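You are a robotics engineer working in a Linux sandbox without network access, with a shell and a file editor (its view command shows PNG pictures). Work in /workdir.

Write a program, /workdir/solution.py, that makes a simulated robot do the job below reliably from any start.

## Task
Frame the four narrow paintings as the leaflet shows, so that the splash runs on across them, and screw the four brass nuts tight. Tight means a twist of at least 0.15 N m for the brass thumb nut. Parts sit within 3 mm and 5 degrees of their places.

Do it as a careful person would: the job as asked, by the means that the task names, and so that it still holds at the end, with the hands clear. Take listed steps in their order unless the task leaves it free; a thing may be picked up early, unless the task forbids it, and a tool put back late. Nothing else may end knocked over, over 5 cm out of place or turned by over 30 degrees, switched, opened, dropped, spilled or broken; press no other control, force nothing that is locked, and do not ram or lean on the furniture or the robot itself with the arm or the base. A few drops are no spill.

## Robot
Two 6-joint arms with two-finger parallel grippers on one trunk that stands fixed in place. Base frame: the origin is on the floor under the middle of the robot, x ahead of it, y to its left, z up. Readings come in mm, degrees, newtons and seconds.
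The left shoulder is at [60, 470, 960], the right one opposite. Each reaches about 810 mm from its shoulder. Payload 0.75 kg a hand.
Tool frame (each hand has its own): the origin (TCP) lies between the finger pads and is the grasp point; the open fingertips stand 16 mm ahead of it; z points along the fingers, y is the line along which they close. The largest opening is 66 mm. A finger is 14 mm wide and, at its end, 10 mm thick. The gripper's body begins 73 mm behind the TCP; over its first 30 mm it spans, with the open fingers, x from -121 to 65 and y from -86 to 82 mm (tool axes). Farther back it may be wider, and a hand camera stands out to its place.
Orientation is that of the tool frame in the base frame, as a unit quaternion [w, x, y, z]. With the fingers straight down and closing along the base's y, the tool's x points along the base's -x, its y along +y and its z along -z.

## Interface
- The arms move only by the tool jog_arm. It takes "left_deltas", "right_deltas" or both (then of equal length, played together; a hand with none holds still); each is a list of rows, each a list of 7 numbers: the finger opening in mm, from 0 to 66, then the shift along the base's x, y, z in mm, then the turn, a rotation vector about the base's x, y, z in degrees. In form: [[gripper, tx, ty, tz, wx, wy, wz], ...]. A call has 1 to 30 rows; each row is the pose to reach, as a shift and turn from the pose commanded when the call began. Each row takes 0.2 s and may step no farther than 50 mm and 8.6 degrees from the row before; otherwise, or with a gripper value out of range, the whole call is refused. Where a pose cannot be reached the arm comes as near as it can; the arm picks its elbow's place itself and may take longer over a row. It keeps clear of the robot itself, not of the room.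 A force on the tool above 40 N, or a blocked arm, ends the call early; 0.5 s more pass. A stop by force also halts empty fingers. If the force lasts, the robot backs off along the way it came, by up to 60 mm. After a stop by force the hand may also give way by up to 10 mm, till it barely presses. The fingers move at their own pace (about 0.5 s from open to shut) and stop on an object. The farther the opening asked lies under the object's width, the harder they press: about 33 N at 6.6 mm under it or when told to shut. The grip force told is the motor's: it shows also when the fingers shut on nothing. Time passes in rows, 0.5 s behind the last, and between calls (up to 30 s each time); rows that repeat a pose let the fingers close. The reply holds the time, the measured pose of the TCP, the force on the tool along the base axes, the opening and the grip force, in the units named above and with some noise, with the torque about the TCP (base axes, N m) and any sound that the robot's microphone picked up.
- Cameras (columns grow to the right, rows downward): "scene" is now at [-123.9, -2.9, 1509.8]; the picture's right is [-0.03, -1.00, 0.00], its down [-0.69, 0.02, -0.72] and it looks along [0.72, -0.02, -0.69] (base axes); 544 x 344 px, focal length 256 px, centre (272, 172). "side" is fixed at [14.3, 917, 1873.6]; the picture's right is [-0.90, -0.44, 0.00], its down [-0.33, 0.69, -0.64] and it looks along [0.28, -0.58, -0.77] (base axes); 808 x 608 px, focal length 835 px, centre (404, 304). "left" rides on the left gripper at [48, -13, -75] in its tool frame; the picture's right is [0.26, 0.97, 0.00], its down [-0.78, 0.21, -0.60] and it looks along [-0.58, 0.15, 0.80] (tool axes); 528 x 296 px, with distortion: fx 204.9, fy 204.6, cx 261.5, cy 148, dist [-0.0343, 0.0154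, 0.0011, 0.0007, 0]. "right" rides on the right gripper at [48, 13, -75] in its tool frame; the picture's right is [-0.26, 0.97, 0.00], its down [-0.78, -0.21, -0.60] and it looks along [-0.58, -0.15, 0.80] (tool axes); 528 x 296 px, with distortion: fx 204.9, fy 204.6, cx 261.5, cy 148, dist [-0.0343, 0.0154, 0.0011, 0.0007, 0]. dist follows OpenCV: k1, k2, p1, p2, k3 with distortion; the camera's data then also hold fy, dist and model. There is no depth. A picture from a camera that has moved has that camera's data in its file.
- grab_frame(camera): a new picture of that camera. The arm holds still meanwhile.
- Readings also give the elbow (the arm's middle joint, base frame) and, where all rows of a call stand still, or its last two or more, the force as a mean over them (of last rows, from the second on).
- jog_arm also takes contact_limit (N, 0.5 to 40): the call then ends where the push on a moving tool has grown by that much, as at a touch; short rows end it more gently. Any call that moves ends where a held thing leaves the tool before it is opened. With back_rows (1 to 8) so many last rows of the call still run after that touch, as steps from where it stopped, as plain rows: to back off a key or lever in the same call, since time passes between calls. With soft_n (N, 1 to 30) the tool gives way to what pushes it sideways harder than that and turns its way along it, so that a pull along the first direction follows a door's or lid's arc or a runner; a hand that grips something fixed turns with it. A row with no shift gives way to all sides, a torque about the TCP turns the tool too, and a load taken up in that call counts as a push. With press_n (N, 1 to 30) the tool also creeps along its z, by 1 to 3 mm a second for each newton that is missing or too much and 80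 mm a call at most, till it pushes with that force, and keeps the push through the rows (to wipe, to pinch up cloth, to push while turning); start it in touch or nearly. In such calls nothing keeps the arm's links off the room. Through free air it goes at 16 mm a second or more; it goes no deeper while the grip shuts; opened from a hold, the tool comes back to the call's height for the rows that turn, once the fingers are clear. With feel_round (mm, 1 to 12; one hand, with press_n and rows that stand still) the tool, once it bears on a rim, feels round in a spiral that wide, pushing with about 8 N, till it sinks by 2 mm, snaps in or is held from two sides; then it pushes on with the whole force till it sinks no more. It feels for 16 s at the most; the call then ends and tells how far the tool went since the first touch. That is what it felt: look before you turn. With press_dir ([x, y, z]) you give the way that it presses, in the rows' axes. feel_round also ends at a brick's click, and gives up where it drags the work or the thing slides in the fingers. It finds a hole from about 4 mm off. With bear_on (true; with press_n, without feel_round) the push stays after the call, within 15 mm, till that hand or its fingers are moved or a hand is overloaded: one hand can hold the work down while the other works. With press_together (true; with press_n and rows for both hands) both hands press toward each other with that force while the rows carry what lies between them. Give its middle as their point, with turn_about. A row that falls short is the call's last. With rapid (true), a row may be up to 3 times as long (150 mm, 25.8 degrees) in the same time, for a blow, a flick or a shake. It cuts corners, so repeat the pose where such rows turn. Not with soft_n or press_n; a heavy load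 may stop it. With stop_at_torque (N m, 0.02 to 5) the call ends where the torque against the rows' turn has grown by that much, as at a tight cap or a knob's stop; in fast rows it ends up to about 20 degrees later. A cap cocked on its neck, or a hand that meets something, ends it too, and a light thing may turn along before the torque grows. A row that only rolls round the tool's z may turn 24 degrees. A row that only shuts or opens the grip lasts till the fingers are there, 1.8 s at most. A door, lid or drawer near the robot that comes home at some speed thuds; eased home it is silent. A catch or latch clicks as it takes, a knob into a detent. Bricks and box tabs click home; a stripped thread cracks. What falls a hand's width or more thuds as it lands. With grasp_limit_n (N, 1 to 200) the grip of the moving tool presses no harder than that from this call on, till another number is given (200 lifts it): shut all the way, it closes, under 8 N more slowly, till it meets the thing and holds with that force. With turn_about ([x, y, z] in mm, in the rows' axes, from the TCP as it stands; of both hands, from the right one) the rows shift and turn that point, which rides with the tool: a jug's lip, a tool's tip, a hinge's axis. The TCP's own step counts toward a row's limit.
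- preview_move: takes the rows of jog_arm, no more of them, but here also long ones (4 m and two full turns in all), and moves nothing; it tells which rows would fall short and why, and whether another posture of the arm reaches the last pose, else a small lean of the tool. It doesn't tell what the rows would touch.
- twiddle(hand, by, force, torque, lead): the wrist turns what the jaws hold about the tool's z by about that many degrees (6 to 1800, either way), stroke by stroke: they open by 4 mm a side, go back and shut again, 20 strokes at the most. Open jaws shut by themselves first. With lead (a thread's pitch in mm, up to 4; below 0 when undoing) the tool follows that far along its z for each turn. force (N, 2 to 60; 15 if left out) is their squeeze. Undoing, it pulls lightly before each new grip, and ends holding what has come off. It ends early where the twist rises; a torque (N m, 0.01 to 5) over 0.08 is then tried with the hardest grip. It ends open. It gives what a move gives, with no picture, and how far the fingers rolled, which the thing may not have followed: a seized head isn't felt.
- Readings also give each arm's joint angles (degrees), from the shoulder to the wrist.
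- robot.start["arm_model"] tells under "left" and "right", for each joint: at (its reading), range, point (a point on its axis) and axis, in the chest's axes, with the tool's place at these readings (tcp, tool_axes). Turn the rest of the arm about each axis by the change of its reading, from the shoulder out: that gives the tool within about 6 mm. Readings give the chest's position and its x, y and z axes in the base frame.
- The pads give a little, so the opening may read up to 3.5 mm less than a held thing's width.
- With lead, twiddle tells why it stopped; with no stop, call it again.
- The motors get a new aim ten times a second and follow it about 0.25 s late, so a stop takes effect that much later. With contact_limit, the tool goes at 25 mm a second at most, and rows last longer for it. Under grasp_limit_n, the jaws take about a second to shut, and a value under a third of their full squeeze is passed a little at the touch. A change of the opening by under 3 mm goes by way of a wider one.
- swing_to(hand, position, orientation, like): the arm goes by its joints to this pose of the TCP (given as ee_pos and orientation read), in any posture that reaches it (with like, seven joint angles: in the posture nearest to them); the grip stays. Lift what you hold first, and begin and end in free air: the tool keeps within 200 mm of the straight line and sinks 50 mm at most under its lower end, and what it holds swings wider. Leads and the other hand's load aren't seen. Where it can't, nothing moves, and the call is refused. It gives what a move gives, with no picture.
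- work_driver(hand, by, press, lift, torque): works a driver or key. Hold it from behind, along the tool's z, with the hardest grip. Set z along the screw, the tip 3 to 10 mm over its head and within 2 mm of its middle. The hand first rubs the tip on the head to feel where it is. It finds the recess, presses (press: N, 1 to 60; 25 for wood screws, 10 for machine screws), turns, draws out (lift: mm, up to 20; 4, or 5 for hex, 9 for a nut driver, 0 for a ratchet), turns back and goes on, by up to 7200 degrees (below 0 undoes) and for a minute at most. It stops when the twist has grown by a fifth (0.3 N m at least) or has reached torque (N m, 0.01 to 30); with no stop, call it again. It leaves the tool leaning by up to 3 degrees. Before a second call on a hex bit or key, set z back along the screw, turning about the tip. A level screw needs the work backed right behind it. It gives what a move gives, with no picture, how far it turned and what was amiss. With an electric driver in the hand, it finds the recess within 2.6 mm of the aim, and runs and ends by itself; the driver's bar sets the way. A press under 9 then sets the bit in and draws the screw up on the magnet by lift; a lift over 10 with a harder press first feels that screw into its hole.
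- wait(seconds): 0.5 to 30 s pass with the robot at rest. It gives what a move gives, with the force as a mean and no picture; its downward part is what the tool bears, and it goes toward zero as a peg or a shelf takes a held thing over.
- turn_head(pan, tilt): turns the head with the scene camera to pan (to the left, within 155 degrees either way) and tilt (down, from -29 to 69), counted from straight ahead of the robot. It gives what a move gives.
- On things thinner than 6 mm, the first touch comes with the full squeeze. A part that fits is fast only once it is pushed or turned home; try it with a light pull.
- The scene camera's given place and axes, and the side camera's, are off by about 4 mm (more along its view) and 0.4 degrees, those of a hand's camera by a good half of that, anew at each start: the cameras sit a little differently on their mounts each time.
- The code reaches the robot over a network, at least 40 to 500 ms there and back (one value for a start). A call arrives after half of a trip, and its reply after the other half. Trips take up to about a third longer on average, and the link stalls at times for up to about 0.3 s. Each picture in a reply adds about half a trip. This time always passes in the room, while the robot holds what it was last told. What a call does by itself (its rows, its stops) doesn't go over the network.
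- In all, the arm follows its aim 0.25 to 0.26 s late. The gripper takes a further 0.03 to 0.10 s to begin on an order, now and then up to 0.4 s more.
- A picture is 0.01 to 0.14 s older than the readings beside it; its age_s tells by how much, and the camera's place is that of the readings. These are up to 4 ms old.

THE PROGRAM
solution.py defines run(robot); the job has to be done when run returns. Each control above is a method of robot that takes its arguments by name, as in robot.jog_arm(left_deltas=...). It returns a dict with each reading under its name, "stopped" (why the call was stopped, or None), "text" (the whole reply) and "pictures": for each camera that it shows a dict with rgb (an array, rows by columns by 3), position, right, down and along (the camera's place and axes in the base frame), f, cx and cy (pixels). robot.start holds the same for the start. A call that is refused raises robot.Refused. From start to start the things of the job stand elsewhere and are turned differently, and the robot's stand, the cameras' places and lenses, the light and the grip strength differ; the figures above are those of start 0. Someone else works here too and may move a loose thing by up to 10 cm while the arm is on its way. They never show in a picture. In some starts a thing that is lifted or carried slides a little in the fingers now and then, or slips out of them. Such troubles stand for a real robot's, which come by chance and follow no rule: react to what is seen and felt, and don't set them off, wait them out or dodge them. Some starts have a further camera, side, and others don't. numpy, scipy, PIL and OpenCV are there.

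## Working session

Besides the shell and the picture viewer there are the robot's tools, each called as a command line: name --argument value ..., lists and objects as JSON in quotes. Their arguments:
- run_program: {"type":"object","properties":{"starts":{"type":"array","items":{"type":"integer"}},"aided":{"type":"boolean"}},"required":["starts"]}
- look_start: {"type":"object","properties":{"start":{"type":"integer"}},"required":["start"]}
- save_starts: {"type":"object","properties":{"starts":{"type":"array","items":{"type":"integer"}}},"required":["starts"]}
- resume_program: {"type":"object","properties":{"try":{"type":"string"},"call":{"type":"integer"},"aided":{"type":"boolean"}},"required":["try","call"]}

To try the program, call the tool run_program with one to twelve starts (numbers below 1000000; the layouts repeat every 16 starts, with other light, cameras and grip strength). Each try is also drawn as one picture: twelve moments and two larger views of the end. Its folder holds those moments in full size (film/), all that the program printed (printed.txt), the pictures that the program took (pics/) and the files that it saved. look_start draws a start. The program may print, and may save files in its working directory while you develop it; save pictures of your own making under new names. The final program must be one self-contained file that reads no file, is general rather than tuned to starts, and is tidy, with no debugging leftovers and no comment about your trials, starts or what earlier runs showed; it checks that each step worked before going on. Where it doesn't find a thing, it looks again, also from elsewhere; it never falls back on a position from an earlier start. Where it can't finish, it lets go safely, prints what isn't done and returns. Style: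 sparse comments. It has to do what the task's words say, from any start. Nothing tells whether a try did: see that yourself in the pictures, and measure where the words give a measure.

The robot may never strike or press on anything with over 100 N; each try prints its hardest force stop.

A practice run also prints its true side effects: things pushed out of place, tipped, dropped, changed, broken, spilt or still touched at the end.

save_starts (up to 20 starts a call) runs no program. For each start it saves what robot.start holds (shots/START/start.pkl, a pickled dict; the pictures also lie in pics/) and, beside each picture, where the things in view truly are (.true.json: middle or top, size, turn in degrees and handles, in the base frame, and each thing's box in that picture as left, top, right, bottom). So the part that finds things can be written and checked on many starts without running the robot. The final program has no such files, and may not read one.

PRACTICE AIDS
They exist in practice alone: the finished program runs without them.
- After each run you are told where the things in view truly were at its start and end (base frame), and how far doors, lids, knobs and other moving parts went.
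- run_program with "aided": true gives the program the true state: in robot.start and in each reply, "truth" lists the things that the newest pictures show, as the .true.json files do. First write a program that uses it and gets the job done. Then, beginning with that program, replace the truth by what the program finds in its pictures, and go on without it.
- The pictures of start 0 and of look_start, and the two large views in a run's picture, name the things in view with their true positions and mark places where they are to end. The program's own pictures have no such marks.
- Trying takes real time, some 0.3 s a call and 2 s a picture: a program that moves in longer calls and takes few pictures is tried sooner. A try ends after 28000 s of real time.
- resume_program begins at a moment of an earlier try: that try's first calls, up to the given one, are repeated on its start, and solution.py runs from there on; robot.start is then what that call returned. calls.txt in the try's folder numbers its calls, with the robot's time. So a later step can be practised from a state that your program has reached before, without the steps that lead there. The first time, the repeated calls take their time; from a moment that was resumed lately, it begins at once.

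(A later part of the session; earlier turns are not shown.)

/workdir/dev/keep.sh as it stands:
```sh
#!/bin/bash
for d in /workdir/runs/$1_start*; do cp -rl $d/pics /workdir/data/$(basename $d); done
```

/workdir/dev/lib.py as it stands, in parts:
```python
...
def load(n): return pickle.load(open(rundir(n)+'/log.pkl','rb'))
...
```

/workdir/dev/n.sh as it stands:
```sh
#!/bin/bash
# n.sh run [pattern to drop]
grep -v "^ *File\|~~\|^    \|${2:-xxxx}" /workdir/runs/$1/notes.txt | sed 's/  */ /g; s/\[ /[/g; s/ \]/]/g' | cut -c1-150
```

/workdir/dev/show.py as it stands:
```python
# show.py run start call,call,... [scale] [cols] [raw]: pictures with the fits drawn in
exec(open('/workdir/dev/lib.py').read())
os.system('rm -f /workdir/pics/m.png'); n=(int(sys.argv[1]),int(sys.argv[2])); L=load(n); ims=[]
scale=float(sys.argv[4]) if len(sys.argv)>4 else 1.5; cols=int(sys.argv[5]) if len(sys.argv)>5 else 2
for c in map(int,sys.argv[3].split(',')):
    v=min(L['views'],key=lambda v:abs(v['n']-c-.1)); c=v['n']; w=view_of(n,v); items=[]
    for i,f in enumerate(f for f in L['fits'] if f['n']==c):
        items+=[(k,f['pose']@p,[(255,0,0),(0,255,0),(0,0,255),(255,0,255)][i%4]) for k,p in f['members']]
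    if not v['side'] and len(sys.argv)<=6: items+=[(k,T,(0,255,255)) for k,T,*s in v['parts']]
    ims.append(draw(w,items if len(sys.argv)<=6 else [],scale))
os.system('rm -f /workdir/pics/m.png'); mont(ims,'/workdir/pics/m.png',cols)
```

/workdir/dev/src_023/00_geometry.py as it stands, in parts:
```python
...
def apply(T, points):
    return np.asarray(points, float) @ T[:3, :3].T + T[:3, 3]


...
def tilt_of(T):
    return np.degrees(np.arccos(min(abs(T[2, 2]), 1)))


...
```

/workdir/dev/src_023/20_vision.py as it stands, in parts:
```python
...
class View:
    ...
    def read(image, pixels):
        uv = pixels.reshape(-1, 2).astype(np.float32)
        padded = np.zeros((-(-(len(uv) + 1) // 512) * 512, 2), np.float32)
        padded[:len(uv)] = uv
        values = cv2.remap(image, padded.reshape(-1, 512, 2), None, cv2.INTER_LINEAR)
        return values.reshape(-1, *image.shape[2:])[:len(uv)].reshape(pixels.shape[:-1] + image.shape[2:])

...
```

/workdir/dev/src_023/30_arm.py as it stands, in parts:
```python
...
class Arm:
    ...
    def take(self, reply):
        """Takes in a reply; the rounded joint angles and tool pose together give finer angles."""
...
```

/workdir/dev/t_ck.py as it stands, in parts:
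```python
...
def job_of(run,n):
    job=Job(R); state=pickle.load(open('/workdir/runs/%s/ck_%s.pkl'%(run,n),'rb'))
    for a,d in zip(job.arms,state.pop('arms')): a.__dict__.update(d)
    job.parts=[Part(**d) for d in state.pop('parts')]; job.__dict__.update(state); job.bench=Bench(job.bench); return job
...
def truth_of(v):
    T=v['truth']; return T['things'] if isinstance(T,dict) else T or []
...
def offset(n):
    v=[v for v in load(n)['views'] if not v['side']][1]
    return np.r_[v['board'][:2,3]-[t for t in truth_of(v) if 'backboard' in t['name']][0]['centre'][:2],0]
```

run_program --starts '[64,65,66,55,57,58,91,60,61,46,63,67]' --aided true

```text
start 64: the program ran to its end; ended at 777 s after 454 calls; force stops 4, the hardest at 42 N; side effects: none; picture: runs/023_start64/film.png
truly, at the start (base frame, mm): frame backboard middle [403.0, 45.0, 765.0], turned -90.0 degrees; mounting block middle [295.0, -216.0, 753.0], turned -82.0 degrees; narrow painting middle [489.0, 320.0, 754.0], turned 0.0 degrees; mounting block middle [381.0, -210.0, 753.0], turned -90.0 degrees; narrow painting middle [323.0, 320.0, 754.0], turned -180.0 degrees; mounting block middle [447.0, -501.0, 747.0], turned 19.0 degrees; narrow painting middle [626.0, 417.0, 754.0], turned 103.0 degrees; mounting block middle [497.0, -229.0, 753.0], turned -126.0 degrees; narrow painting middle [406.0, 320.0, 754.0], turned 0.0 degrees; long frame rail middle [552.0, 45.0, 758.0], turned -90.0 degrees; short frame rail middle [423.0, -318.0, 758.0], turned 0.0 degrees; long frame rail middle [602.0, 45.0, 758.0], turned -90.0 degrees; short frame rail middle [423.0, -370.0, 758.0], turned 0.0 degrees; brass thumb nut middle [321.0, 426.0, 754.0], turned -93.0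 degrees; brass thumb nut middle [391.0, 488.0, 754.0], turned -97.0 degrees; brass thumb nut middle [545.0, 535.0, 748.0], turned -91.0 degrees
truly, at the end (base frame, mm): frame backboard middle [405.0, 46.0, 765.0], turned -89.0 degrees; mounting block middle [403.0, 144.0, 759.0], turned 1.0 degrees; narrow painting middle [403.0, 144.0, 763.0], turned -89.0 degrees; mounting block middle [406.0, -51.0, 759.0], turned -179.0 degrees; narrow painting middle [405.0, 78.0, 763.0], turned -89.0 degrees; mounting block middle [405.0, 13.0, 759.0], turned 1.0 degrees; narrow painting middle [405.0, 13.0, 763.0], turned -89.0 degrees; mounting block middle [404.0, 78.0, 759.0], turned -179.0 degrees; narrow painting middle [407.0, -52.0, 763.0], turned -89.0 degrees; long frame rail middle [307.0, 45.0, 764.0], turned -89.0 degrees; short frame rail middle [423.0, -318.0, 758.0], turned 0.0 degrees; long frame rail middle [331.0, -461.0, 750.0], turned -180.0 degrees; short frame rail middle [423.0, -370.0, 758.0], turned 0.0 degrees; brass thumb nut middle [321.0, 426.0, 754.0], turned -93.0 degrees; brass thumb nut middle [391.0, 488.0, 754.0], turned -97.0 degrees; brass thumb nut middle [619.0, 487.0, 754.0], turned 65.0 degrees
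<run_path>.Trouble: the right arm fell short
calls 454 sim 777 real 1402

start 65: the program ran to its end; ended at 2238 s after 1038 calls; force stops 0; side effects: none; picture: runs/023_start65/film.png
truly, at the start (base frame, mm): frame backboard middle [403.0, -5.0, 765.0], turned -90.0 degrees; mounting block middle [313.0, -260.0, 753.0], turned -90.0 degrees; narrow painting middle [489.0, 270.0, 754.0], turned 0.0 degrees; mounting block middle [428.0, -320.0, 753.0], turned 2.0 degrees; narrow painting middle [301.0, 248.0, 754.0], turned -12.0 degrees; mounting block middle [459.0, -510.0, 751.0], turned -121.0 degrees; narrow painting middle [630.0, 299.0, 754.0], turned -152.0 degrees; mounting block middle [584.0, -256.0, 753.0], turned 119.0 degrees; narrow painting middle [406.0, 270.0, 754.0], turned 0.0 degrees; long frame rail middle [552.0, -5.0, 758.0], turned -90.0 degrees; short frame rail middle [423.0, -368.0, 758.0], turned 0.0 degrees; long frame rail middle [602.0, -5.0, 758.0], turned -90.0 degrees; short frame rail middle [423.0, -420.0, 758.0], turned 0.0 degrees; brass thumb nut middle [629.0, 415.0, 754.0], turned -162.0 degrees; brass thumb nut middle [419.0, 471.0, 748.0], turned -59.0 degrees; brass thumb nut middle [369.0, 470.0, 748.0], turned 47.0 degrees
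truly, at the end (base frame, mm): frame backboard middle [401.0, -2.0, 765.0], turned -91.0 degrees; mounting block middle [403.0, 95.0, 759.0], turned -1.0 degrees; narrow painting middle [402.0, 95.0, 763.0], turned -91.0 degrees; mounting block middle [402.0, 30.0, 759.0], turned 179.0 degrees; narrow painting middle [402.0, 29.0, 763.0], turned -91.0 degrees; mounting block middle [400.0, -35.0, 759.0], turned -1.0 degrees; narrow painting middle [400.0, -35.0, 763.0], turned -91.0 degrees; mounting block middle [399.0, -100.0, 759.0], turned 179.0 degrees; narrow painting middle [400.0, -100.0, 763.0], turned -91.0 degrees; long frame rail middle [303.0, -1.0, 764.0], turned -91.0 degrees; short frame rail middle [423.0, -368.0, 758.0], turned 0.0 degrees; long frame rail middle [423.0, -510.0, 750.0], turned -1.0 degrees; short frame rail middle [423.0, -420.0, 758.0], turned 0.0 degrees; brass thumb nut middle [629.0, 415.0, 754.0], turned -162.0 degrees; brass thumb nut middle [419.0, 471.0, 748.0], turned -59.0 degrees; brass thumb nut middle [369.0, 470.0, 748.0], turned 47.0 degrees
orced drop')
<run_path>.Trouble: forced drop
calls 1038 sim 2238 real 4069

start 66: the program ran to its end; ended at 1246 s after 738 calls; force stops 0; side effects: none; picture: runs/023_start66/film.png
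truly, at the start (base frame, mm): frame backboard middle [403.0, -5.0, 765.0], turned -90.0 degrees; mounting block middle [348.0, -528.0, 747.0], turned -135.0 degrees; narrow painting middle [595.0, 405.0, 754.0], turned -86.0 degrees; mounting block middle [322.0, -255.0, 753.0], turned -49.0 degrees; narrow painting middle [299.0, 280.0, 754.0], turned -171.0 degrees; mounting block middle [490.0, -237.0, 753.0], turned -117.0 degrees; narrow painting middle [641.0, 317.0, 753.0], turned -90.0 degrees; mounting block middle [618.0, -277.0, 753.0], turned 163.0 degrees; narrow painting middle [393.0, 244.0, 754.0], turned -171.0 degrees; long frame rail middle [552.0, -5.0, 758.0], turned -90.0 degrees; short frame rail middle [423.0, -368.0, 758.0], turned 0.0 degrees; long frame rail middle [602.0, -5.0, 758.0], turned -90.0 degrees; short frame rail middle [423.0, -420.0, 758.0], turned 0.0 degrees; brass thumb nut middle [365.0, 507.0, 748.0], turned 110.0 degrees; brass thumb nut middle [561.0, 253.0, 754.0], turned 95.0 degrees; brass thumb nut middle [379.0, 454.0, 751.0], turned -13.0 degrees
truly, at the end (base frame, mm): frame backboard middle [404.0, -11.0, 765.0], turned -91.0 degrees; mounting block middle [406.0, 87.0, 759.0], turned -1.0 degrees; narrow painting middle [406.0, 86.0, 763.0], turned -91.0 degrees; mounting block middle [402.0, -108.0, 759.0], turned -1.0 degrees; narrow painting middle [404.0, 22.0, 763.0], turned -91.0 degrees; mounting block middle [403.0, -43.0, 759.0], turned 179.0 degrees; narrow painting middle [403.0, -43.0, 763.0], turned -91.0 degrees; mounting block middle [404.0, 22.0, 759.0], turned 179.0 degrees; narrow painting middle [402.0, -108.0, 763.0], turned -91.0 degrees; long frame rail middle [306.0, -9.0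, 764.0], turned -91.0 degrees; short frame rail middle [423.0, -368.0, 758.0], turned 0.0 degrees; long frame rail middle [450.0, 315.0, 756.0], turned -150.0 degrees; short frame rail middle [423.0, -420.0, 758.0], turned 0.0 degrees; brass thumb nut middle [365.0, 507.0, 748.0], turned 110.0 degrees; brass thumb nut middle [561.0, 253.0, 754.0], turned 95.0 degrees; brass thumb nut middle [379.0, 454.0, 751.0], turned -14.0 degrees
uble: a long rail does not stay in its place
calls 738 sim 1246 real 2387

start 55: the program ran to its end; ended at 803 s after 447 calls; force stops 0; side effects: none; picture: runs/023_start55/film.png
truly, at the start (base frame, mm): frame backboard middle [403.0, -55.0, 765.0], turned -90.0 degrees; mounting block middle [313.0, -310.0, 753.0], turned -90.0 degrees; narrow painting middle [489.0, 220.0, 754.0], turned 0.0 degrees; mounting block middle [411.0, -318.0, 753.0], turned -48.0 degrees; narrow painting middle [323.0, 220.0, 754.0], turned -180.0 degrees; mounting block middle [392.0, -582.0, 747.0], turned -32.0 degrees; narrow painting middle [484.0, 463.0, 748.0], turned 121.0 degrees; mounting block middle [599.0, -342.0, 753.0], turned 59.0 degrees; narrow painting middle [406.0, 220.0, 754.0], turned 0.0 degrees; long frame rail middle [543.0, 111.0, 758.0], turned 88.0 degrees; short frame rail middle [423.0, -418.0, 758.0], turned 0.0 degrees; long frame rail middle [602.0, -55.0, 758.0], turned -90.0 degrees; short frame rail middle [423.0, -470.0, 758.0], turned 0.0 degrees; brass thumb nut middle [739.0, 263.0, 748.0], turned -7.0 degrees; brass thumb nut middle [592.0, 136.0, 754.0], turned 116.0 degrees; brass thumb nut middle [508.0, 362.0, 754.0], turned 165.0 degrees
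truly, at the end (base frame, mm): frame backboard middle [407.0, -58.0, 765.0], turned -90.0 degrees; mounting block middle [407.0, -90.0, 759.0], turned -180.0 degrees; narrow painting middle [406.0, 39.0, 763.0], turned -90.0 degrees; mounting block middle [407.0, -155.0, 759.0], turned 0.0 degrees; narrow painting middle [406.0, -26.0, 763.0], turned -90.0 degrees; mounting block middle [407.0, -25.0, 759.0], turned 0.0 degrees; narrow painting middle [407.0, -91.0, 763.0], turned -90.0 degrees; mounting block middle [406.0, 40.0, 759.0], turned 0.0 degrees; narrow painting middle [408.0, -155.0, 763.0], turned -90.0 degrees; long frame rail middle [309.0, -58.0, 764.0], turned 90.0 degrees; short frame rail middle [436.0, -265.0, 760.0], turned -39.0 degrees; long frame rail middle [504.0, -58.0, 764.0], turned 90.0 degrees; short frame rail middle [412.0, -406.0, 758.0], turned -5.0 degrees; brass thumb nut middle [592.0, 136.0, 754.0], turned 116.0 degrees; brass thumb nut middle [508.0, 362.0, 754.0], turned 165.0 degrees; brass thumb nut middle [602.0, 382.0, 754.0], turned 51.0 degrees
_path>.Trouble: no short rail can be reached
calls 447 sim 803 real 1588

start 57: the program ran to its end; ended at 410 s after 177 calls; force stops 0; side effects: none; picture: runs/023_start57/film.png
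truly, at the start (base frame, mm): frame backboard middle [403.0, -5.0, 765.0], turned -90.0 degrees; mounting block middle [313.0, -260.0, 753.0], turned -90.0 degrees; narrow painting middle [489.0, 270.0, 754.0], turned 0.0 degrees; mounting block middle [381.0, -260.0, 753.0], turned -90.0 degrees; narrow painting middle [323.0, 270.0, 754.0], turned -180.0 degrees; mounting block middle [512.0, -247.0, 753.0], turned 170.0 degrees; narrow painting middle [560.0, 367.0, 754.0], turned 4.0 degrees; mounting block middle [571.0, -371.0, 753.0], turned 87.0 degrees; narrow painting middle [406.0, 270.0, 754.0], turned 0.0 degrees; long frame rail middle [552.0, -5.0, 758.0], turned -90.0 degrees; short frame rail middle [423.0, -368.0, 758.0], turned 0.0 degrees; long frame rail middle [602.0, -5.0, 758.0], turned -90.0 degrees; short frame rail middle [374.0, -466.0, 757.0], turned -163.0 degrees; brass thumb nut middle [345.0, 445.0, 754.0], turned 178.0 degrees; brass thumb nut middle [423.0, 521.0, 748.0], turned -54.0 degrees; brass thumb nut middle [367.0, 394.0, 754.0], turned -45.0 degrees
truly, at the end (base frame, mm): frame backboard middle [394.0, -15.0, 765.0], turned -90.0 degrees; mounting block middle [326.0, -248.0, 753.0], turned 87.0 degrees; narrow painting middle [489.0, 270.0, 754.0], turned 0.0 degrees; mounting block middle [381.0, -260.0, 753.0], turned -90.0 degrees; narrow painting middle [323.0, 270.0, 754.0], turned -180.0 degrees; mounting block middle [512.0, -247.0, 753.0], turned 170.0 degrees; narrow painting middle [560.0, 367.0, 754.0], turned 4.0 degrees; mounting block middle [571.0, -371.0, 753.0], turned 87.0 degrees; narrow painting middle [406.0, 270.0, 754.0], turned 0.0 degrees; long frame rail middle [552.0, -5.0, 758.0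], turned -90.0 degrees; short frame rail middle [423.0, -368.0, 758.0], turned 0.0 degrees; long frame rail middle [602.0, -5.0, 758.0], turned -90.0 degrees; short frame rail middle [374.0, -466.0, 757.0], turned -163.0 degrees; brass thumb nut middle [345.0, 445.0, 754.0], turned 178.0 degrees; brass thumb nut middle [423.0, 521.0, 748.0], turned -54.0 degrees; brass thumb nut middle [367.0, 394.0, 754.0], turned -45.0 degrees
<run_path>.Trouble: no block can be reached
calls 177 sim 410 real 675

start 58: the program ran to its end; ended at 1251 s after 735 calls; force stops 0; side effects: none; picture: runs/023_start58/film.png
truly, at the start (base frame, mm): frame backboard middle [403.0, -5.0, 765.0], turned -90.0 degrees; mounting block middle [313.0, -260.0, 753.0], turned -90.0 degrees; narrow painting middle [655.0, 334.0, 752.0], turned -167.0 degrees; mounting block middle [430.0, -246.0, 753.0], turned 98.0 degrees; narrow painting middle [323.0, 270.0, 754.0], turned -180.0 degrees; mounting block middle [612.0, -285.0, 753.0], turned -92.0 degrees; narrow painting middle [572.0, 270.0, 754.0], turned -180.0 degrees; mounting block middle [517.0, -260.0, 753.0], turned -90.0 degrees; narrow painting middle [442.0, 315.0, 754.0], turned -56.0 degrees; long frame rail middle [552.0, -5.0, 758.0], turned -90.0 degrees; short frame rail middle [376.0, -526.0, 752.0], turned 174.0 degrees; long frame rail middle [602.0, -5.0, 758.0], turned -90.0 degrees; short frame rail middle [475.0, -393.0, 758.0], turned 24.0 degrees; brass thumb nut middle [333.0, 529.0, 748.0], turned -80.0 degrees; brass thumb nut middle [362.0, 485.0, 748.0], turned -74.0 degrees; brass thumb nut middle [588.0, 489.0, 748.0], turned -136.0 degrees
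truly, at the end (base frame, mm): frame backboard middle [385.0, -46.0, 765.0], turned -91.0 degrees; mounting block middle [387.0, 52.0, 759.0], turned -1.0 degrees; narrow painting middle [386.0, 52.0, 763.0], turned -91.0 degrees; mounting block middle [383.0, -143.0, 759.0], turned -1.0 degrees; narrow painting middle [386.0, -14.0, 763.0], turned -91.0 degrees; mounting block middle [386.0, -13.0, 759.0], turned 179.0 degrees; narrow painting middle [384.0, -78.0, 763.0], turned -91.0 degrees; mounting block middle [384.0, -78.0, 759.0], turned 179.0 degrees; narrow painting middle [383.0, -143.0, 763.0], turned -91.0 degrees; long frame rail middle [288.0, -44.0, 764.0], turned -91.0 degrees; short frame rail middle [376.0, -526.0, 752.0], turned 174.0 degrees; long frame rail middle [454.0, -285.0, 756.0], turned -150.0 degrees; short frame rail middle [475.0, -393.0, 758.0], turned 24.0 degrees; brass thumb nut middle [333.0, 529.0, 748.0], turned -80.0 degrees; brass thumb nut middle [362.0, 485.0, 748.0], turned -74.0 degrees; brass thumb nut middle [588.0, 489.0, 748.0], turned -136.0 degrees
orced drop')
<run_path>.Trouble: forced drop
calls 735 sim 1251 real 2373

start 91: the program ran to its end; ended at 1473 s after 652 calls; force stops 0; side effects: none; picture: runs/023_start91/film.png
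truly, at the start (base frame, mm): frame backboard middle [403.0, 95.0, 765.0], turned -90.0 degrees; mounting block middle [313.0, -160.0, 753.0], turned -90.0 degrees; narrow painting middle [489.0, 370.0, 754.0], turned 0.0 degrees; mounting block middle [381.0, -160.0, 753.0], turned -90.0 degrees; narrow painting middle [324.0, 392.0, 754.0], turned 175.0 degrees; mounting block middle [449.0, -160.0, 753.0], turned -90.0 degrees; narrow painting middle [572.0, 370.0, 754.0], turned 180.0 degrees; mounting block middle [548.0, -144.0, 753.0], turned -122.0 degrees; narrow painting middle [406.0, 370.0, 754.0], turned 0.0 degrees; long frame rail middle [552.0, 95.0, 758.0], turned -90.0 degrees; short frame rail middle [423.0, -268.0, 758.0], turned 0.0 degrees; long frame rail middle [602.0, 95.0, 758.0], turned -90.0 degrees; short frame rail middle [429.0, -366.0, 757.0], turned -14.0 degrees; brass thumb nut middle [338.0, 578.0, 748.0], turned 165.0 degrees; brass thumb nut middle [482.0, 585.0, 748.0], turned 147.0 degrees; brass thumb nut middle [641.0, 343.0, 751.0], turned 88.0 degrees
truly, at the end (base frame, mm): frame backboard middle [413.0, 62.0, 765.0], turned -95.0 degrees; mounting block middle [422.0, 160.0, 759.0], turned -5.0 degrees; narrow painting middle [422.0, 160.0, 763.0], turned -95.0 degrees; mounting block middle [404.0, -35.0, 759.0], turned 175.0 degrees; narrow painting middle [416.0, 95.0, 763.0], turned -95.0 degrees; mounting block middle [416.0, 95.0, 759.0], turned -5.0 degrees; narrow painting middle [409.0, 30.0, 763.0], turned -96.0 degrees; mounting block middle [409.0, 30.0, 759.0], turned 175.0 degrees; narrow painting middle [404.0, -34.0, 763.0], turned -95.0 degrees; long frame rail middle [316.0, 72.0, 764.0],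 turned -95.0 degrees; short frame rail middle [426.0, 206.0, 764.0], turned 175.0 degrees; long frame rail middle [510.0, 53.0, 764.0], turned -95.0 degrees; short frame rail middle [400.0, -82.0, 764.0], turned -5.0 degrees; brass thumb nut middle [338.0, 578.0, 748.0], turned 165.0 degrees; brass thumb nut middle [523.0, 197.0, 784.0], turned 65.0 degrees; brass thumb nut middle [642.0, 342.0, 751.0], turned 89.0 degrees
')
<run_path>.Trouble: no nut can be reached
calls 652 sim 1473 real 3587

start 60: the program ran to its end; ended at 1580 s after 870 calls; force stops 0; side effects: none; picture: runs/023_start60/film.png
truly, at the start (base frame, mm): frame backboard middle [403.0, -105.0, 765.0], turned -90.0 degrees; mounting block middle [469.0, -597.0, 747.0], turned 176.0 degrees; narrow painting middle [555.0, 401.0, 748.0], turned -69.0 degrees; mounting block middle [325.0, -373.0, 753.0], turned -19.0 degrees; narrow painting middle [323.0, 170.0, 754.0], turned -180.0 degrees; mounting block middle [449.0, -360.0, 753.0], turned -90.0 degrees; narrow painting middle [533.0, 183.0, 754.0], turned 13.0 degrees; mounting block middle [563.0, -378.0, 753.0], turned 53.0 degrees; narrow painting middle [406.0, 170.0, 754.0], turned 0.0 degrees; long frame rail middle [552.0, -105.0, 758.0], turned -90.0 degrees; short frame rail middle [423.0, -468.0, 758.0], turned 0.0 degrees; long frame rail middle [602.0, -105.0, 758.0], turned -90.0 degrees; short frame rail middle [423.0, -520.0, 758.0], turned 0.0 degrees; brass thumb nut middle [287.0, 319.0, 754.0], turned -18.0 degrees; brass thumb nut middle [360.0, 281.0, 754.0], turned -38.0 degrees; brass thumb nut middle [420.0, 283.0, 754.0], turned 13.0 degrees
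truly, at the end (base frame, mm): frame backboard middle [402.0, -107.0, 765.0], turned -89.0 degrees; mounting block middle [402.0, -9.0, 759.0], turned -180.0 degrees; narrow painting middle [402.0, -9.0, 763.0], turned -90.0 degrees; mounting block middle [402.0, -74.0, 759.0], turned 1.0 degrees; narrow painting middle [402.0, -75.0, 763.0], turned -89.0 degrees; mounting block middle [403.0, -204.0, 759.0], turned -180.0 degrees; narrow painting middle [403.0, -140.0, 763.0], turned -89.0 degrees; mounting block middle [403.0, -139.0, 759.0], turned 1.0 degrees; narrow painting middle [402.0, -204.0, 763.0], turned -90.0 degrees; long frame rail middle [305.0, -108.0, 764.0], turned -89.0 degrees; short frame rail middle [423.0, -468.0, 758.0], turned 0.0 degrees; long frame rail middle [500.0, -106.0, 764.0], turned -90.0 degrees; short frame rail middle [477.0, -335.0, 756.0], turned 30.0 degrees; brass thumb nut middle [287.0, 319.0, 754.0], turned -18.0 degrees; brass thumb nut middle [360.0, 281.0, 754.0], turned -37.0 degrees; brass thumb nut middle [420.0, 283.0, 754.0], turned 13.0 degrees
orced drop')
<run_path>.Trouble: forced drop
calls 870 sim 1580 real 2877

start 61: the program ran to its end; ended at 1332 s after 846 calls; force stops 0; side effects: none; picture: runs/023_start61/film.png
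truly, at the start (base frame, mm): frame backboard middle [453.0, 45.0, 765.0], turned -90.0 degrees; mounting block middle [388.0, -180.0, 753.0], turned -36.0 degrees; narrow painting middle [539.0, 320.0, 754.0], turned 0.0 degrees; mounting block middle [647.0, -201.0, 753.0], turned -110.0 degrees; narrow painting middle [576.0, 531.0, 752.0], turned 5.0 degrees; mounting block middle [499.0, -210.0, 753.0], turned -90.0 degrees; narrow painting middle [661.0, 342.0, 754.0], turned 128.0 degrees; mounting block middle [567.0, -210.0, 753.0], turned -90.0 degrees; narrow painting middle [456.0, 320.0, 754.0], turned 0.0 degrees; long frame rail middle [602.0, 45.0, 758.0], turned -90.0 degrees; short frame rail middle [473.0, -318.0, 758.0], turned 0.0 degrees; long frame rail middle [652.0, 45.0, 758.0], turned -90.0 degrees; short frame rail middle [414.0, -449.0, 756.0], turned 64.0 degrees; brass thumb nut middle [666.0, 447.0, 754.0], turned -106.0 degrees; brass thumb nut middle [475.0, 482.0, 754.0], turned 122.0 degrees; brass thumb nut middle [382.0, 365.0, 754.0], turned -64.0 degrees
truly, at the end (base frame, mm): frame backboard middle [454.0, 40.0, 765.0], turned -90.0 degrees; mounting block middle [454.0, 138.0, 759.0], turned 180.0 degrees; narrow painting middle [454.0, 138.0, 763.0], turned -90.0 degrees; mounting block middle [453.0, -57.0, 759.0], turned -180.0 degrees; narrow painting middle [453.0, 73.0, 763.0], turned -90.0 degrees; mounting block middle [454.0, 73.0, 759.0], turned 0.0 degrees; narrow painting middle [454.0, 8.0, 763.0], turned -90.0 degrees; mounting block middle [453.0, 8.0, 759.0], turned 180.0 degrees; narrow painting middle [453.0, -57.0, 763.0], turned -90.0 degrees; long frame rail middle [356.0, 41.0, 764.0], turned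 -90.0 degrees; short frame rail middle [473.0, -318.0, 758.0], turned 0.0 degrees; long frame rail middle [551.0, 40.0, 764.0], turned -90.0 degrees; short frame rail middle [475.0, -460.0, 750.0], turned 0.0 degrees; brass thumb nut middle [666.0, 447.0, 754.0], turned -106.0 degrees; brass thumb nut middle [475.0, 482.0, 754.0], turned 122.0 degrees; brass thumb nut middle [382.0, 365.0, 754.0], turned -64.0 degrees
orced drop')
<run_path>.Trouble: forced drop
calls 846 sim 1332 real 2543

start 46: the program ran to its end; ended at 1075 s after 582 calls; force stops 0; side effects: none; picture: runs/023_start46/film.png
truly, at the start (base frame, mm): frame backboard middle [403.0, -5.0, 765.0], turned -90.0 degrees; mounting block middle [313.0, -260.0, 753.0], turned -90.0 degrees; narrow painting middle [489.0, 270.0, 754.0], turned 0.0 degrees; mounting block middle [381.0, -260.0, 753.0], turned -90.0 degrees; narrow painting middle [323.0, 270.0, 754.0], turned -180.0 degrees; mounting block middle [474.0, -282.0, 753.0], turned 11.0 degrees; narrow painting middle [597.0, 340.0, 754.0], turned -154.0 degrees; mounting block middle [498.0, -508.0, 747.0], turned 21.0 degrees; narrow painting middle [406.0, 270.0, 754.0], turned 0.0 degrees; long frame rail middle [552.0, -5.0, 758.0], turned -90.0 degrees; short frame rail middle [423.0, -368.0, 758.0], turned 0.0 degrees; long frame rail middle [602.0, -5.0, 758.0], turned -90.0 degrees; short frame rail middle [423.0, -420.0, 758.0], turned 0.0 degrees; brass thumb nut middle [306.0, 406.0, 754.0], turned -113.0 degrees; brass thumb nut middle [330.0, 500.0, 748.0], turned 125.0 degrees; brass thumb nut middle [461.0, 452.0, 752.0], turned -5.0 degrees
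truly, at the end (base frame, mm): frame backboard middle [402.0, -6.0, 765.0], turned -91.0 degrees; mounting block middle [403.0, 92.0, 759.0], turned 0.0 degrees; narrow painting middle [489.0, 270.0, 754.0], turned 0.0 degrees; mounting block middle [381.0, -260.0, 753.0], turned -90.0 degrees; narrow painting middle [323.0, 270.0, 754.0], turned -180.0 degrees; mounting block middle [506.0, -262.0, 753.0], turned 26.0 degrees; narrow painting middle [597.0, 340.0, 754.0], turned -154.0 degrees; mounting block middle [498.0, -508.0, 747.0], turned 21.0 degrees; narrow painting middle [406.0, 270.0, 754.0], turned 0.0 degrees; long frame rail middle [552.0, -5.0, 758.0], turned -90.0 degrees; short frame rail middle [423.0, -368.0, 758.0], turned 0.0 degrees; long frame rail middle [602.0, -5.0, 758.0], turned -90.0 degrees; short frame rail middle [423.0, -420.0, 758.0], turned 0.0 degrees; brass thumb nut middle [306.0, 406.0, 754.0], turned -113.0 degrees; brass thumb nut middle [330.0, 500.0, 748.0], turned 125.0 degrees; brass thumb nut middle [461.0, 452.0, 752.0], turned -6.0 degrees
orced drop')
<run_path>.Trouble: forced drop
calls 582 sim 1074 real 1773

start 63: the program ran to its end; ended at 1578 s after 817 calls; force stops 0; side effects: none; picture: runs/023_start63/film.png
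truly, at the start (base frame, mm): frame backboard middle [403.0, 45.0, 765.0], turned -90.0 degrees; mounting block middle [313.0, -210.0, 753.0], turned -90.0 degrees; narrow painting middle [688.0, 364.0, 748.0], turned 7.0 degrees; mounting block middle [381.0, -210.0, 753.0], turned -90.0 degrees; narrow painting middle [323.0, 320.0, 754.0], turned -180.0 degrees; mounting block middle [582.0, -198.0, 753.0], turned -105.0 degrees; narrow painting middle [529.0, 312.0, 754.0], turned 71.0 degrees; mounting block middle [517.0, -210.0, 753.0], turned -90.0 degrees; narrow painting middle [406.0, 320.0, 754.0], turned 0.0 degrees; long frame rail middle [552.0, 45.0, 758.0], turned -90.0 degrees; short frame rail middle [423.0, -318.0, 758.0], turned 0.0 degrees; long frame rail middle [602.0, 45.0, 758.0], turned -90.0 degrees; short frame rail middle [453.0, -386.0, 758.0], turned 1.0 degrees; brass thumb nut middle [394.0, 568.0, 748.0], turned -158.0 degrees; brass thumb nut middle [442.0, 545.0, 748.0], turned -143.0 degrees; brass thumb nut middle [342.0, 537.0, 748.0], turned 172.0 degrees
truly, at the end (base frame, mm): frame backboard middle [410.0, 40.0, 765.0], turned -90.0 degrees; mounting block middle [410.0, 137.0, 759.0], turned 0.0 degrees; narrow painting middle [411.0, 137.0, 763.0], turned -90.0 degrees; mounting block middle [409.0, 7.0, 759.0], turned 180.0 degrees; narrow painting middle [409.0, 73.0, 763.0], turned -90.0 degrees; mounting block middle [410.0, 72.0, 759.0], turned 180.0 degrees; narrow painting middle [409.0, 7.0, 763.0], turned -90.0 degrees; mounting block middle [409.0, -57.0, 759.0], turned 180.0 degrees; narrow painting middle [409.0, -57.0, 763.0], turned -91.0 degrees; long frame rail middle [312.0, 41.0, 764.0],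 turned -90.0 degrees; short frame rail middle [423.0, -318.0, 758.0], turned 0.0 degrees; long frame rail middle [452.0, 292.0, 756.0], turned 150.0 degrees; short frame rail middle [453.0, -386.0, 758.0], turned 1.0 degrees; brass thumb nut middle [394.0, 568.0, 748.0], turned -158.0 degrees; brass thumb nut middle [442.0, 545.0, 748.0], turned -143.0 degrees; brass thumb nut middle [342.0, 537.0, 748.0], turned 172.0 degrees
orced drop')
<run_path>.Trouble: forced drop
calls 817 sim 1578 real 2649

start 67: the program ran to its end; ended at 819 s after 375 calls; force stops 3, the hardest at 52 N; side effects: none; picture: runs/023_start67/film.png
truly, at the start (base frame, mm): frame backboard middle [403.0, -55.0, 765.0], turned -90.0 degrees; mounting block middle [313.0, -310.0, 753.0], turned -90.0 degrees; narrow painting middle [489.0, 220.0, 754.0], turned 0.0 degrees; mounting block middle [381.0, -310.0, 753.0], turned -90.0 degrees; narrow painting middle [323.0, 220.0, 754.0], turned -180.0 degrees; mounting block middle [449.0, -310.0, 753.0], turned -90.0 degrees; narrow painting middle [629.0, 216.0, 754.0], turned -106.0 degrees; mounting block middle [597.0, -308.0, 753.0], turned 67.0 degrees; narrow painting middle [410.0, 445.0, 752.0], turned -7.0 degrees; long frame rail middle [552.0, -55.0, 758.0], turned -90.0 degrees; short frame rail middle [423.0, -418.0, 758.0], turned 0.0 degrees; long frame rail middle [602.0, -55.0, 758.0], turned -90.0 degrees; short frame rail middle [364.0, -485.0, 758.0], turned -170.0 degrees; brass thumb nut middle [638.0, 350.0, 752.0], turned -55.0 degrees; brass thumb nut middle [548.0, 450.0, 748.0], turned 67.0 degrees; brass thumb nut middle [554.0, 360.0, 754.0], turned 154.0 degrees
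truly, at the end (base frame, mm): frame backboard middle [525.0, -41.0, 765.0], turned -89.0 degrees; mounting block middle [524.0, -8.0, 759.0], turned -179.0 degrees; narrow painting middle [524.0, 57.0, 763.0], turned -89.0 degrees; mounting block middle [525.0, -73.0, 759.0], turned -179.0 degrees; narrow painting middle [524.0, -8.0, 763.0], turned -89.0 degrees; mounting block middle [526.0, -138.0, 759.0], turned -179.0 degrees; narrow painting middle [526.0, -73.0, 763.0], turned -89.0 degrees; mounting block middle [524.0, 57.0, 759.0], turned 1.0 degrees; narrow painting middle [526.0, -139.0, 763.0], turned -89.0 degrees; long frame rail middle [466.0, -36.0, 783.0], turned -74.0 degrees; short frame rail middle [423.0, -418.0, 758.0], turned 0.0 degrees; long frame rail middle [647.0, -39.0, 753.0], turned -90.0 degrees; short frame rail middle [364.0, -485.0, 758.0], turned -170.0 degrees; brass thumb nut middle [638.0, 350.0, 752.0], turned -55.0 degrees; brass thumb nut middle [548.0, 450.0, 748.0], turned 67.0 degrees; brass thumb nut middle [554.0, 360.0, 754.0], turned 154.0 degrees
n_path>.Trouble: no long rail can be reached
calls 375 sim 819 real 1780
```

```bash
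cd /workdir; dev/keep.sh 023
for s in 64 65 66 55 57 58 91 60 61 46 63 67; do echo "== $s: $(grep -h 'TROUBLE\|TRIAL\|STOP' runs/023_start$s/notes.txt | grep -v 'Traceback\|raise' | sed 's/\[\([0-9]*\) [0-9]*\]/\1/; s/TROUBLE //; s/forced drop/FD/; s/the held thing left.*/slip/; s/stopped in row [0-9]* ([a-z ]*)//; s/STOP jog_arm.*/S/; s/does not stay in its place/NOSTAY/' | cut -c1-60 | tr '\n' ';' | cut -c1-520)"; done
```

```text
== 64: 61 S;61 the left arm : slip;102 FD;135 TRIAL block 1;231 FD;289 FD;322 TRIAL long rail 1;348 S;348 the right arm : the force on the tool passed its limit a;363 S;363 the right arm : the force on the tool passed its limit a;378 FD;394 S;394 the right arm : the force on the tool passed its limit a;409 S;409 the right arm : the force on the tool passed its limit a;440 S;440 the right arm fell short;445 S;445 the right arm fell short;450 S;450 the right arm fell short;
== 65: 63 FD;81 the frame is not where it was;96 the frame is not where it was;113 the frame is not where it was;129 the frame is not where it was;144 the frame is not where it was;160 the frame is not where it was;278 FD;310 TRIAL block 2;502 TRIAL long rail 1;603 a long rail NOSTAY;691 a long rail NOSTAY;779 a long rail NOSTAY;790 S;790 the right arm : slip;840 S;840 the right arm : slip;928 FD;1004 FD;1034 FD;
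== 66: 103 FD;135 TRIAL block 1;301 TRIAL long rail 1;332 FD;348 FD;427 FD;457 FD;548 a long rail NOSTAY;623 FD;641 FD;734 a long rail NOSTAY;
== 55: 89 S;89 the right arm : slip;124 TRIAL block 1;236 a painting is not where it was;316 TRIAL long rail 1;343 S;343 the left arm : slip;384 TRIAL short rail 2;392 S;392 forced the right arm : slip;401 no short rail can be reached;407 no short rail can be reached;413 no short rail can be reached;419 no short rail can be reached;425 no short rail can be reached;431 no short rail can be reached;437 no short rail can be reached;443 no short rail can be reached;
== 57: 63 FD;89 S;89 the right arm fell short;103 S;103 the right arm fell short;117 S;117 the right arm fell short;132 S;132 the right arm fell short;147 S;147 the right arm fell short;164 FD;173 no block can be reached;
== 58: 130 TRIAL block 1;138 S;138 forced the right arm : slip;265 the frame is not where it was;337 FD;419 FD;510 a long rail NOSTAY;523 FD;614 a long rail NOSTAY;627 FD;691 FD;731 FD;
== 91: 176 FD;442 roll 0.1 STOPPED j6 -105 op 19.7 tq -0.06 F [-2.  3.  0.;452 roll 0.22 STOPPED j6 160 op 19.8 tq -0.07 F [-6.  2. -0.;505 a nut was not gripped well;529 a nut was not gripped well;544 a nut was not gripped well;562 a nut was not gripped well;581 a nut was not gripped well;602 a nut could not be made out;627 a nut could not be made out;648 no nut can be reached;
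== 60: 98 TRIAL block 1;194 FD;316 TRIAL short rail 1;406 FD;482 FD;522 FD;562 FD;653 a short rail NOSTAY;702 FD;793 a short rail NOSTAY;866 FD;
== 61: 293 TRIAL long rail 2;295 forced no long rail can be reached;329 TRIAL short rail 2;392 FD;483 a short rail NOSTAY;556 FD;648 a short rail NOSTAY;736 a short rail NOSTAY;749 FD;802 FD;842 FD;
== 46: 87 FD;184 a block NOSTAY;221 FD;312 a block NOSTAY;400 a block NOSTAY;488 a block NOSTAY;562 FD;578 FD;
== 63: 84 FD;169 FD;214 S;214 the left arm : slip;312 TRIAL long rail 1;415 a long rail NOSTAY;503 a long rail NOSTAY;564 FD;652 FD;743 a long rail NOSTAY;769 FD;783 S;783 the left arm : slip;813 FD;
== 67: 74 FD;122 TRIAL block 2;314 a long rail does not go in;315 S;315 in withdraw the right arm : the force on the tool passed;316 S;316 in withdraw the right arm : the force on the tool passed;317 S;317 in withdraw the right arm : the force on the tool passed;332 the frame is not where it was;341 no long rail can be reached;347 no long rail can be reached;353 no long rail can be reached;359 no long rail can be reached;365 no long rail can be reached;371 no long rail can be reached;
```

```bash
cd /workdir; cat > dev/t_rel.py <<'E'
# t_rel.py run start a b : fingertips and the truth
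exec(open('/workdir/dev/t_ck.py').read())
n=(int(sys.argv[1]),int(sys.argv[2])); a0,b0=map(int,sys.argv[3:5]); L=load(n); job=job_of('%03d_start%d'%n,0); off=offset(n); rows=[]
for c,name,kw,r in L['log']:
    if a0<=c<=b0 and name=='jog_arm':
        a=job.arms['right_deltas' in kw]; a.take(r); T=a.tool; op=a.opening
        rows.append((c,len(kw[a.side+'_deltas']),'op',op,'tips',(apply(T,[(3.6,-op/2,15.7),(3.6,op/2,15.7)])-off).round().astype(int).tolist(),'tilt %.0f'%tilt_of(T),np.round(r[a.side+'_contact_force']).astype(int),(r.get('stopped') or '')[:40]))
for v in L['views']:
    if a0<=v['n']<=b0:
        T=sorted((t for t in truth_of(v) if sys.argv[5] in t['name']),key=lambda t:np.linalg.norm(t['centre']-v['tool'][:3,3]) if v['side'] else 0)[:1]
        rows.append((v['n'],*[(np.array(t['centre']).astype(int).tolist(),t['yaw'],t['tilt']) for t in T]))
for r in sorted(rows,key=lambda r:r[0]): print(*r)
E
dev/n.sh 023_start60 " fit \|first\|seen" | awk -F'[ \\[]' '$2>=570&&$2<=600'; python dev/t_rel.py 23 60 576 594 short
```

```text
[571 1055] => True fallen short rail y-149 true [476 -335 756] y30 t90
[571 1055] plan fallen short rail right>(475,-331,746,-149) p10 o10 r0 c40 at [473. -331. 746.]
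[573 1059] => True fallen short rail y-149 true [476 -335 756] y30 t90
[575 1063] grip 23.2 [1. -0.3 0.4]
[581 1073] plan fallen short rail right>(475,-331,746,-149) p10 o10 r0 c40 at [475. -331. 746.]
[583 1076] => True fallen short rail y-149 true [479 -335 756] y30 t90
[583 1076] plan fallen short rail right>(475,-331,746,-149) p10 o10 r0 c41 at [477. -331. 745.]
[585 1080] => True fallen short rail y-149 true [479 -335 756] y30 t90
[587 1084] grip 23.1 [-0. 0.6 -0.4]
[593 1093] plan fallen short rail right>(475,-331,746,-149) p10 o10 r0 c40 at [475. -331. 746.]
[595 1097] => True fallen short rail y-150 true [479 -334 756] y30 t90
[595 1097] plan fallen short rail right>(475,-331,746,-149) p10 o10 r0 c40 at [476. -330. 746.]
[597 1101] => True fallen short rail y-150 true [479 -334 756] y30 t90
[599 1105] grip 22.9 [-0.9 -0.1 0.3]
576 8 op 23.2 tips [[473, -351, 780], [462, -331, 780]] tilt 9 [ 2  0 -1] 
577 ([478, -336, 787], 30.0, 89)
578 4 op 23.2 tips [[472, -351, 753], [460, -331, 753]] tilt 10 [-3  1 -1] 
579 4 op 23.2 tips [[475, -350, 750], [464, -330, 750]] tilt 11 [2 1 1] 
580 2 op 28.0 tips [[476, -352, 750], [462, -328, 750]] tilt 11 [0 0 0] 
581 4 op 28.0 tips [[479, -352, 770], [465, -327, 770]] tilt 11 [ 4  0 -1] 
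582 7 op 66.0 tips [[411, -410, 856], [378, -353, 856]] tilt 0 [-1  0  0] 
583 ([423, -468, 758], 0.0, 0)
584 7 op 41.7 tips [[481, -357, 784], [460, -321, 783]] tilt 10 [-2 -1  0] 
585 ([479, -335, 756], 30.0, 90)
586 6 op 41.7 tips [[482, -358, 750], [460, -322, 750]] tilt 11 [-3  0 -2] 
587 2 op 23.1 tips [[477, -349, 750], [465, -329, 750]] tilt 11 [-2  0  0] 
588 8 op 23.1 tips [[472, -350, 780], [460, -330, 780]] tilt 10 [ 0  0 -2] 
589 ([474, -335, 785], 30.0, 89)
590 4 op 23.1 tips [[475, -348, 755], [463, -328, 755]] tilt 10 [-4 -1 -1] 
591 4 op 23.1 tips [[476, -348, 750], [464, -328, 751]] tilt 10 [-4 -1  1] 
592 2 op 28.1 tips [[477, -350, 750], [463, -326, 751]] tilt 11 [ 0  0 -1] 
593 4 op 28.1 tips [[480, -350, 772], [466, -325, 773]] tilt 11 [ 4  0 -1] 
594 7 op 66.0 tips [[412, -412, 856], [379, -355, 856]] tilt 0 [-1  0 -1] 
```

```bash
cd /workdir; cat > dev/w.sh <<'E'
#!/bin/bash
# w.sh run from to [drop]
/workdir/dev/n.sh $1 " fit \|first\|seen\|CHECK\|free j6\|${4:-xxxx}" | awk -F'[ \\[]' -v a=$2 -v b=$3 '$2>=a&&$2<=b' | sed 's/^\[\([0-9]*\) [0-9]*\]/\1/; s/\.\( \|\]\)/\1/g' | cut -c1-130
E
chmod +x dev/w.sh; echo 57; dev/w.sh 023_start57 62 104 "rival"; python - <<'E'
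exec(open('dev/t_ck.py').read())
for s,c in ((57,89),(64,440)):
    for n,name,kw,r in load((23,s))['log']:
        if n==c: print(s,len(list(kw.values())[0]),r['text'][:420].replace('\n',' '))
E
echo 65; dev/w.sh 023_start65 62 97 "rival"
```

```text
57
63 TROUBLE forced drop
68 try block [334 4 752]
70 => False block y123 true [340 12 768] y-55 t112
70 face -0.25 []
70 => True fallen block y-55 true [340 12 768] y-55 t112
70 plan fallen block right>(306,-266,751,90) p20 o0 r10 c9 at [332 -2 759]
74 face 0.41 [0.02 0.02]
74 => True fallen block y-55 true [340 12 768] y-55 t112
74 plan fallen block right>(306,-266,751,90) p28 o27 r10 c15 at [327 1 759]
77 => False fallen block y-55 true [340 12 768] y-55 t112
77 plan fallen block right>(306,-266,751,90) p28 o27 r10 c15 at [327 1 759]
79 face 0.21 []
79 => True fallen block y-55 true [340 12 768] y-55 t112
79 plan fallen block right>(306,-266,751,90) p10 o0 r0 c6 at [330 7 752]
82 => False fallen block y-55 true [340 12 768] y-55 t112
82 plan fallen block right>(306,-266,751,90) p10 o0 r0 c6 at [330 7 752]
84 face -0.32 [0.53 0.66]
84 => True fallen block y-55 true [340 12 768] y-55 t112
84 plan fallen block right>(306,-266,751,90) p10 o0 r0 c8 at [338 8 755]
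86 face -0.14 []
86 => True fallen block y-55 true [340 12 768] y-55 t112
88 grip 13.9 [0.4 0 -0.6]
89 STOP jog_arm time: 211.2 left_ee_pos: [261.9, 572.3, 962.2] left_orientation: [0.027, -0.003, 0.999, -0.031] left_contact_force
89 TROUBLE the right arm fell short
96 plan fallen block right>(306,-266,751,90) p10 o0 r0 c8 at [338 8 755]
98 face -0.01 []
98 => True fallen block y-53 true [344 11 767] y-53 t90
98 plan fallen block right>(306,-266,751,90) p10 o0 r0 c6 at [339 6 753]
100 face 0.22 []
100 => True fallen block y-53 true [344 11 767] y-53 t90
102 grip 13.7 [0.5 0.6 -1.1]
103 STOP jog_arm time: 243.8 left_ee_pos: [261.9, 572.3, 962.5] left_orientation: [0.028, -0.003, 0.999, -0.031] left_contact_forc
103 TROUBLE the right arm fell short
57 18 time: 211.2 left_ee_pos: [261.9, 572.3, 962.2] left_orientation: [0.027, -0.003, 0.999, -0.031] left_contact_force: [0.5, 0.6, 0.5] left_wrist_torque: [-0.01, 0.0, 0.0] left_opening: 66.0 left_gripper_force: 0.0 left_joint angles: [-31.0, -22.7, 0.0, 131.8, 5.0, 70.1, -32.3] left_elbow: [10.5, 440.6, 1260.4] right_ee_pos: [301.2, -252.3, 837.9] right_orientation: [0.235, -0.609, 0.675, -0.344] right_contact_force: [5
64 12 time: 755.3 left_ee_pos: [255.6, 558.8, 962.7] left_orientation: [0.01, -0.036, 0.998, -0.047] left_contact_force: [0.5, 0.7, 0.9] left_wrist_torque: [0.01, 0.03, 0.01] left_opening: 66.0 left_gripper_force: 0.1 left_joint angles: [-29.4, -23.3, 0.0, 132.3, 5.6, 72.6, -27.0] left_elbow: [4.5, 437.6, 1260.1] right_ee_pos: [192.0, -464.0, 856.3] right_orientation: [0.015, -0.056, 0.998, -0.016] right_contact_force: [5.
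65
63 TROUBLE forced drop
69 put [-0.3 0.4 -0 -0 -0 -0.1] m0.44
71 put [-0.3 3.2 1.1 -0.2 0 -0.1] m0.84
71 plan block right p10 o27 r0 c2 at [430 -319 746]
75 face 0.90 [0.06 0.06]
75 => True block y2 true [428 -320 753] y2 t0
75 => True short rail y0 true [423 -368 758] y0 t0
75 plan block right p10 o27 r0 c2 at [428 -318 746]
77 face 0.80 [0.08 0.06]
77 => True block y2 true [428 -320 753] y2 t0
79 grip 28.5 [0 0.4 -0.6]
81 TROUBLE the frame is not where it was
88 frame [400 -3 746 1] 0.73 [403 -3 747] m0.96
88 plan block right p10 o27 r0 c2 at [429 -317 746]
90 face 0.89 [0.06 0.06]
90 => True block y2 true [429 -319 753] y2 t0
90 => True short rail y0 true [423 -368 758] y0 t0
90 plan block right p10 o27 r0 c2 at [429 -317 746]
92 face 0.80 [0.08 0.05]
92 => True block y2 true [429 -319 753] y2 t0
94 grip 28.4 [-0.5 -0.6 -0.1]
96 TROUBLE the frame is not where it was
```

```bash
cd /workdir; python - <<'E'
exec(open('dev/t_ck.py').read())
for s,c in ((57,89),(64,440)):
    for n,name,kw,r in load((23,s))['log']:
        if n==c: print(s,r['right_joint angles'],r['text'][r['text'].find('head pan'):][:330].replace('\n',' '))
n=(23,65)
for v in load(n)['views']:
    if v['n'] in (69,81,175): print(v['n'],[(t['centre'],t['yaw'],t['tilt']) for t in truth_of(v) if 'mounting' in t['name'] or 'board' in t['name']], [(k,T[:3,3].round().tolist(),s) for k,T,s,_ in v['parts'] if s=='mounted'])
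E
dev/n.sh 023_start65 | grep "^\[81 " | sort -k6 | tail -2; dev/w.sh 023_start65 160 200 "rival\|face\|=>"; python dev/show.py 23 65 71,81 1 2 raw
```

```text
57 [69.6, 14.6, 0.0, 138.2, -73.8, 51.6, 46.8] head pan, tilt: [0.1, 50.0]
64 [5.4, -31.2, 0.0, 160.9, -2.5, 48.7, 0.7] head pan, tilt: [0.1, 49.9] stops so far: 4, the hardest at 42 N
69 [([403.0, -5.0, 765.0], -90.0, 0), ([397.0, 93.0, 770.0], 0.0, 0), ([428.0, -320.0, 753.0], 2.0, 0), ([459.0, -510.0, 751.0], -121.0, 3), ([584.0, -256.0, 753.0], 119.0, 0)] []
81 [([403.0, -5.0, 765.0], -90.0, 0), ([397.0, 93.0, 770.0], 0.0, 0), ([402.0, 25.0, 799.0], 0.0, 0), ([459.0, -510.0, 751.0], -121.0, 3), ([584.0, -256.0, 753.0], 119.0, 0)] [('block', [403.0, 94.0, 752.0], 'mounted')]
[81 166] fit block m 1.00 e 1.00 n 299 d [0.6 -0. 1.1 0. 0.5 -0.3] sd [0.1 0.1 0.3 0.7 0.2 0.1]
[81 166] TROUBLE the frame is not where it was
160 TROUBLE the frame is not where it was
168 frame [400 -3 746 1] 0.72 [403 -3 747] m0.96
168 plan block right p28 o27 r0 c4 at [431 -320 746]
170 plan block right p28 o27 r0 c4 at [432 -320 746]
174 grip 28.2 [-0.7 0.4 -1.5]
179 > 1.2 1.0 11.0 1.2 11.2 m0.66
184 d
185 > -0.6 -1.5 9.5 -1.5 9.8 m0.65
187 w
188 > -1.6 -1.6 7.7 -1.6 8.0 m0.66
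190 w
191 > 1.5 2.3 0.7 2.1 0.9 m0.69
195 put [0.5 -0.2 -0.4 -0 0 0.1] m0.67
197 put [-0.1 1.9 -0.3 -0 0 0] m0.49
197 plan block left p20 o27 r0 c4 at [402 36 752]
200 plan block left p20 o27 r0 c4 at [400 27 751]
```

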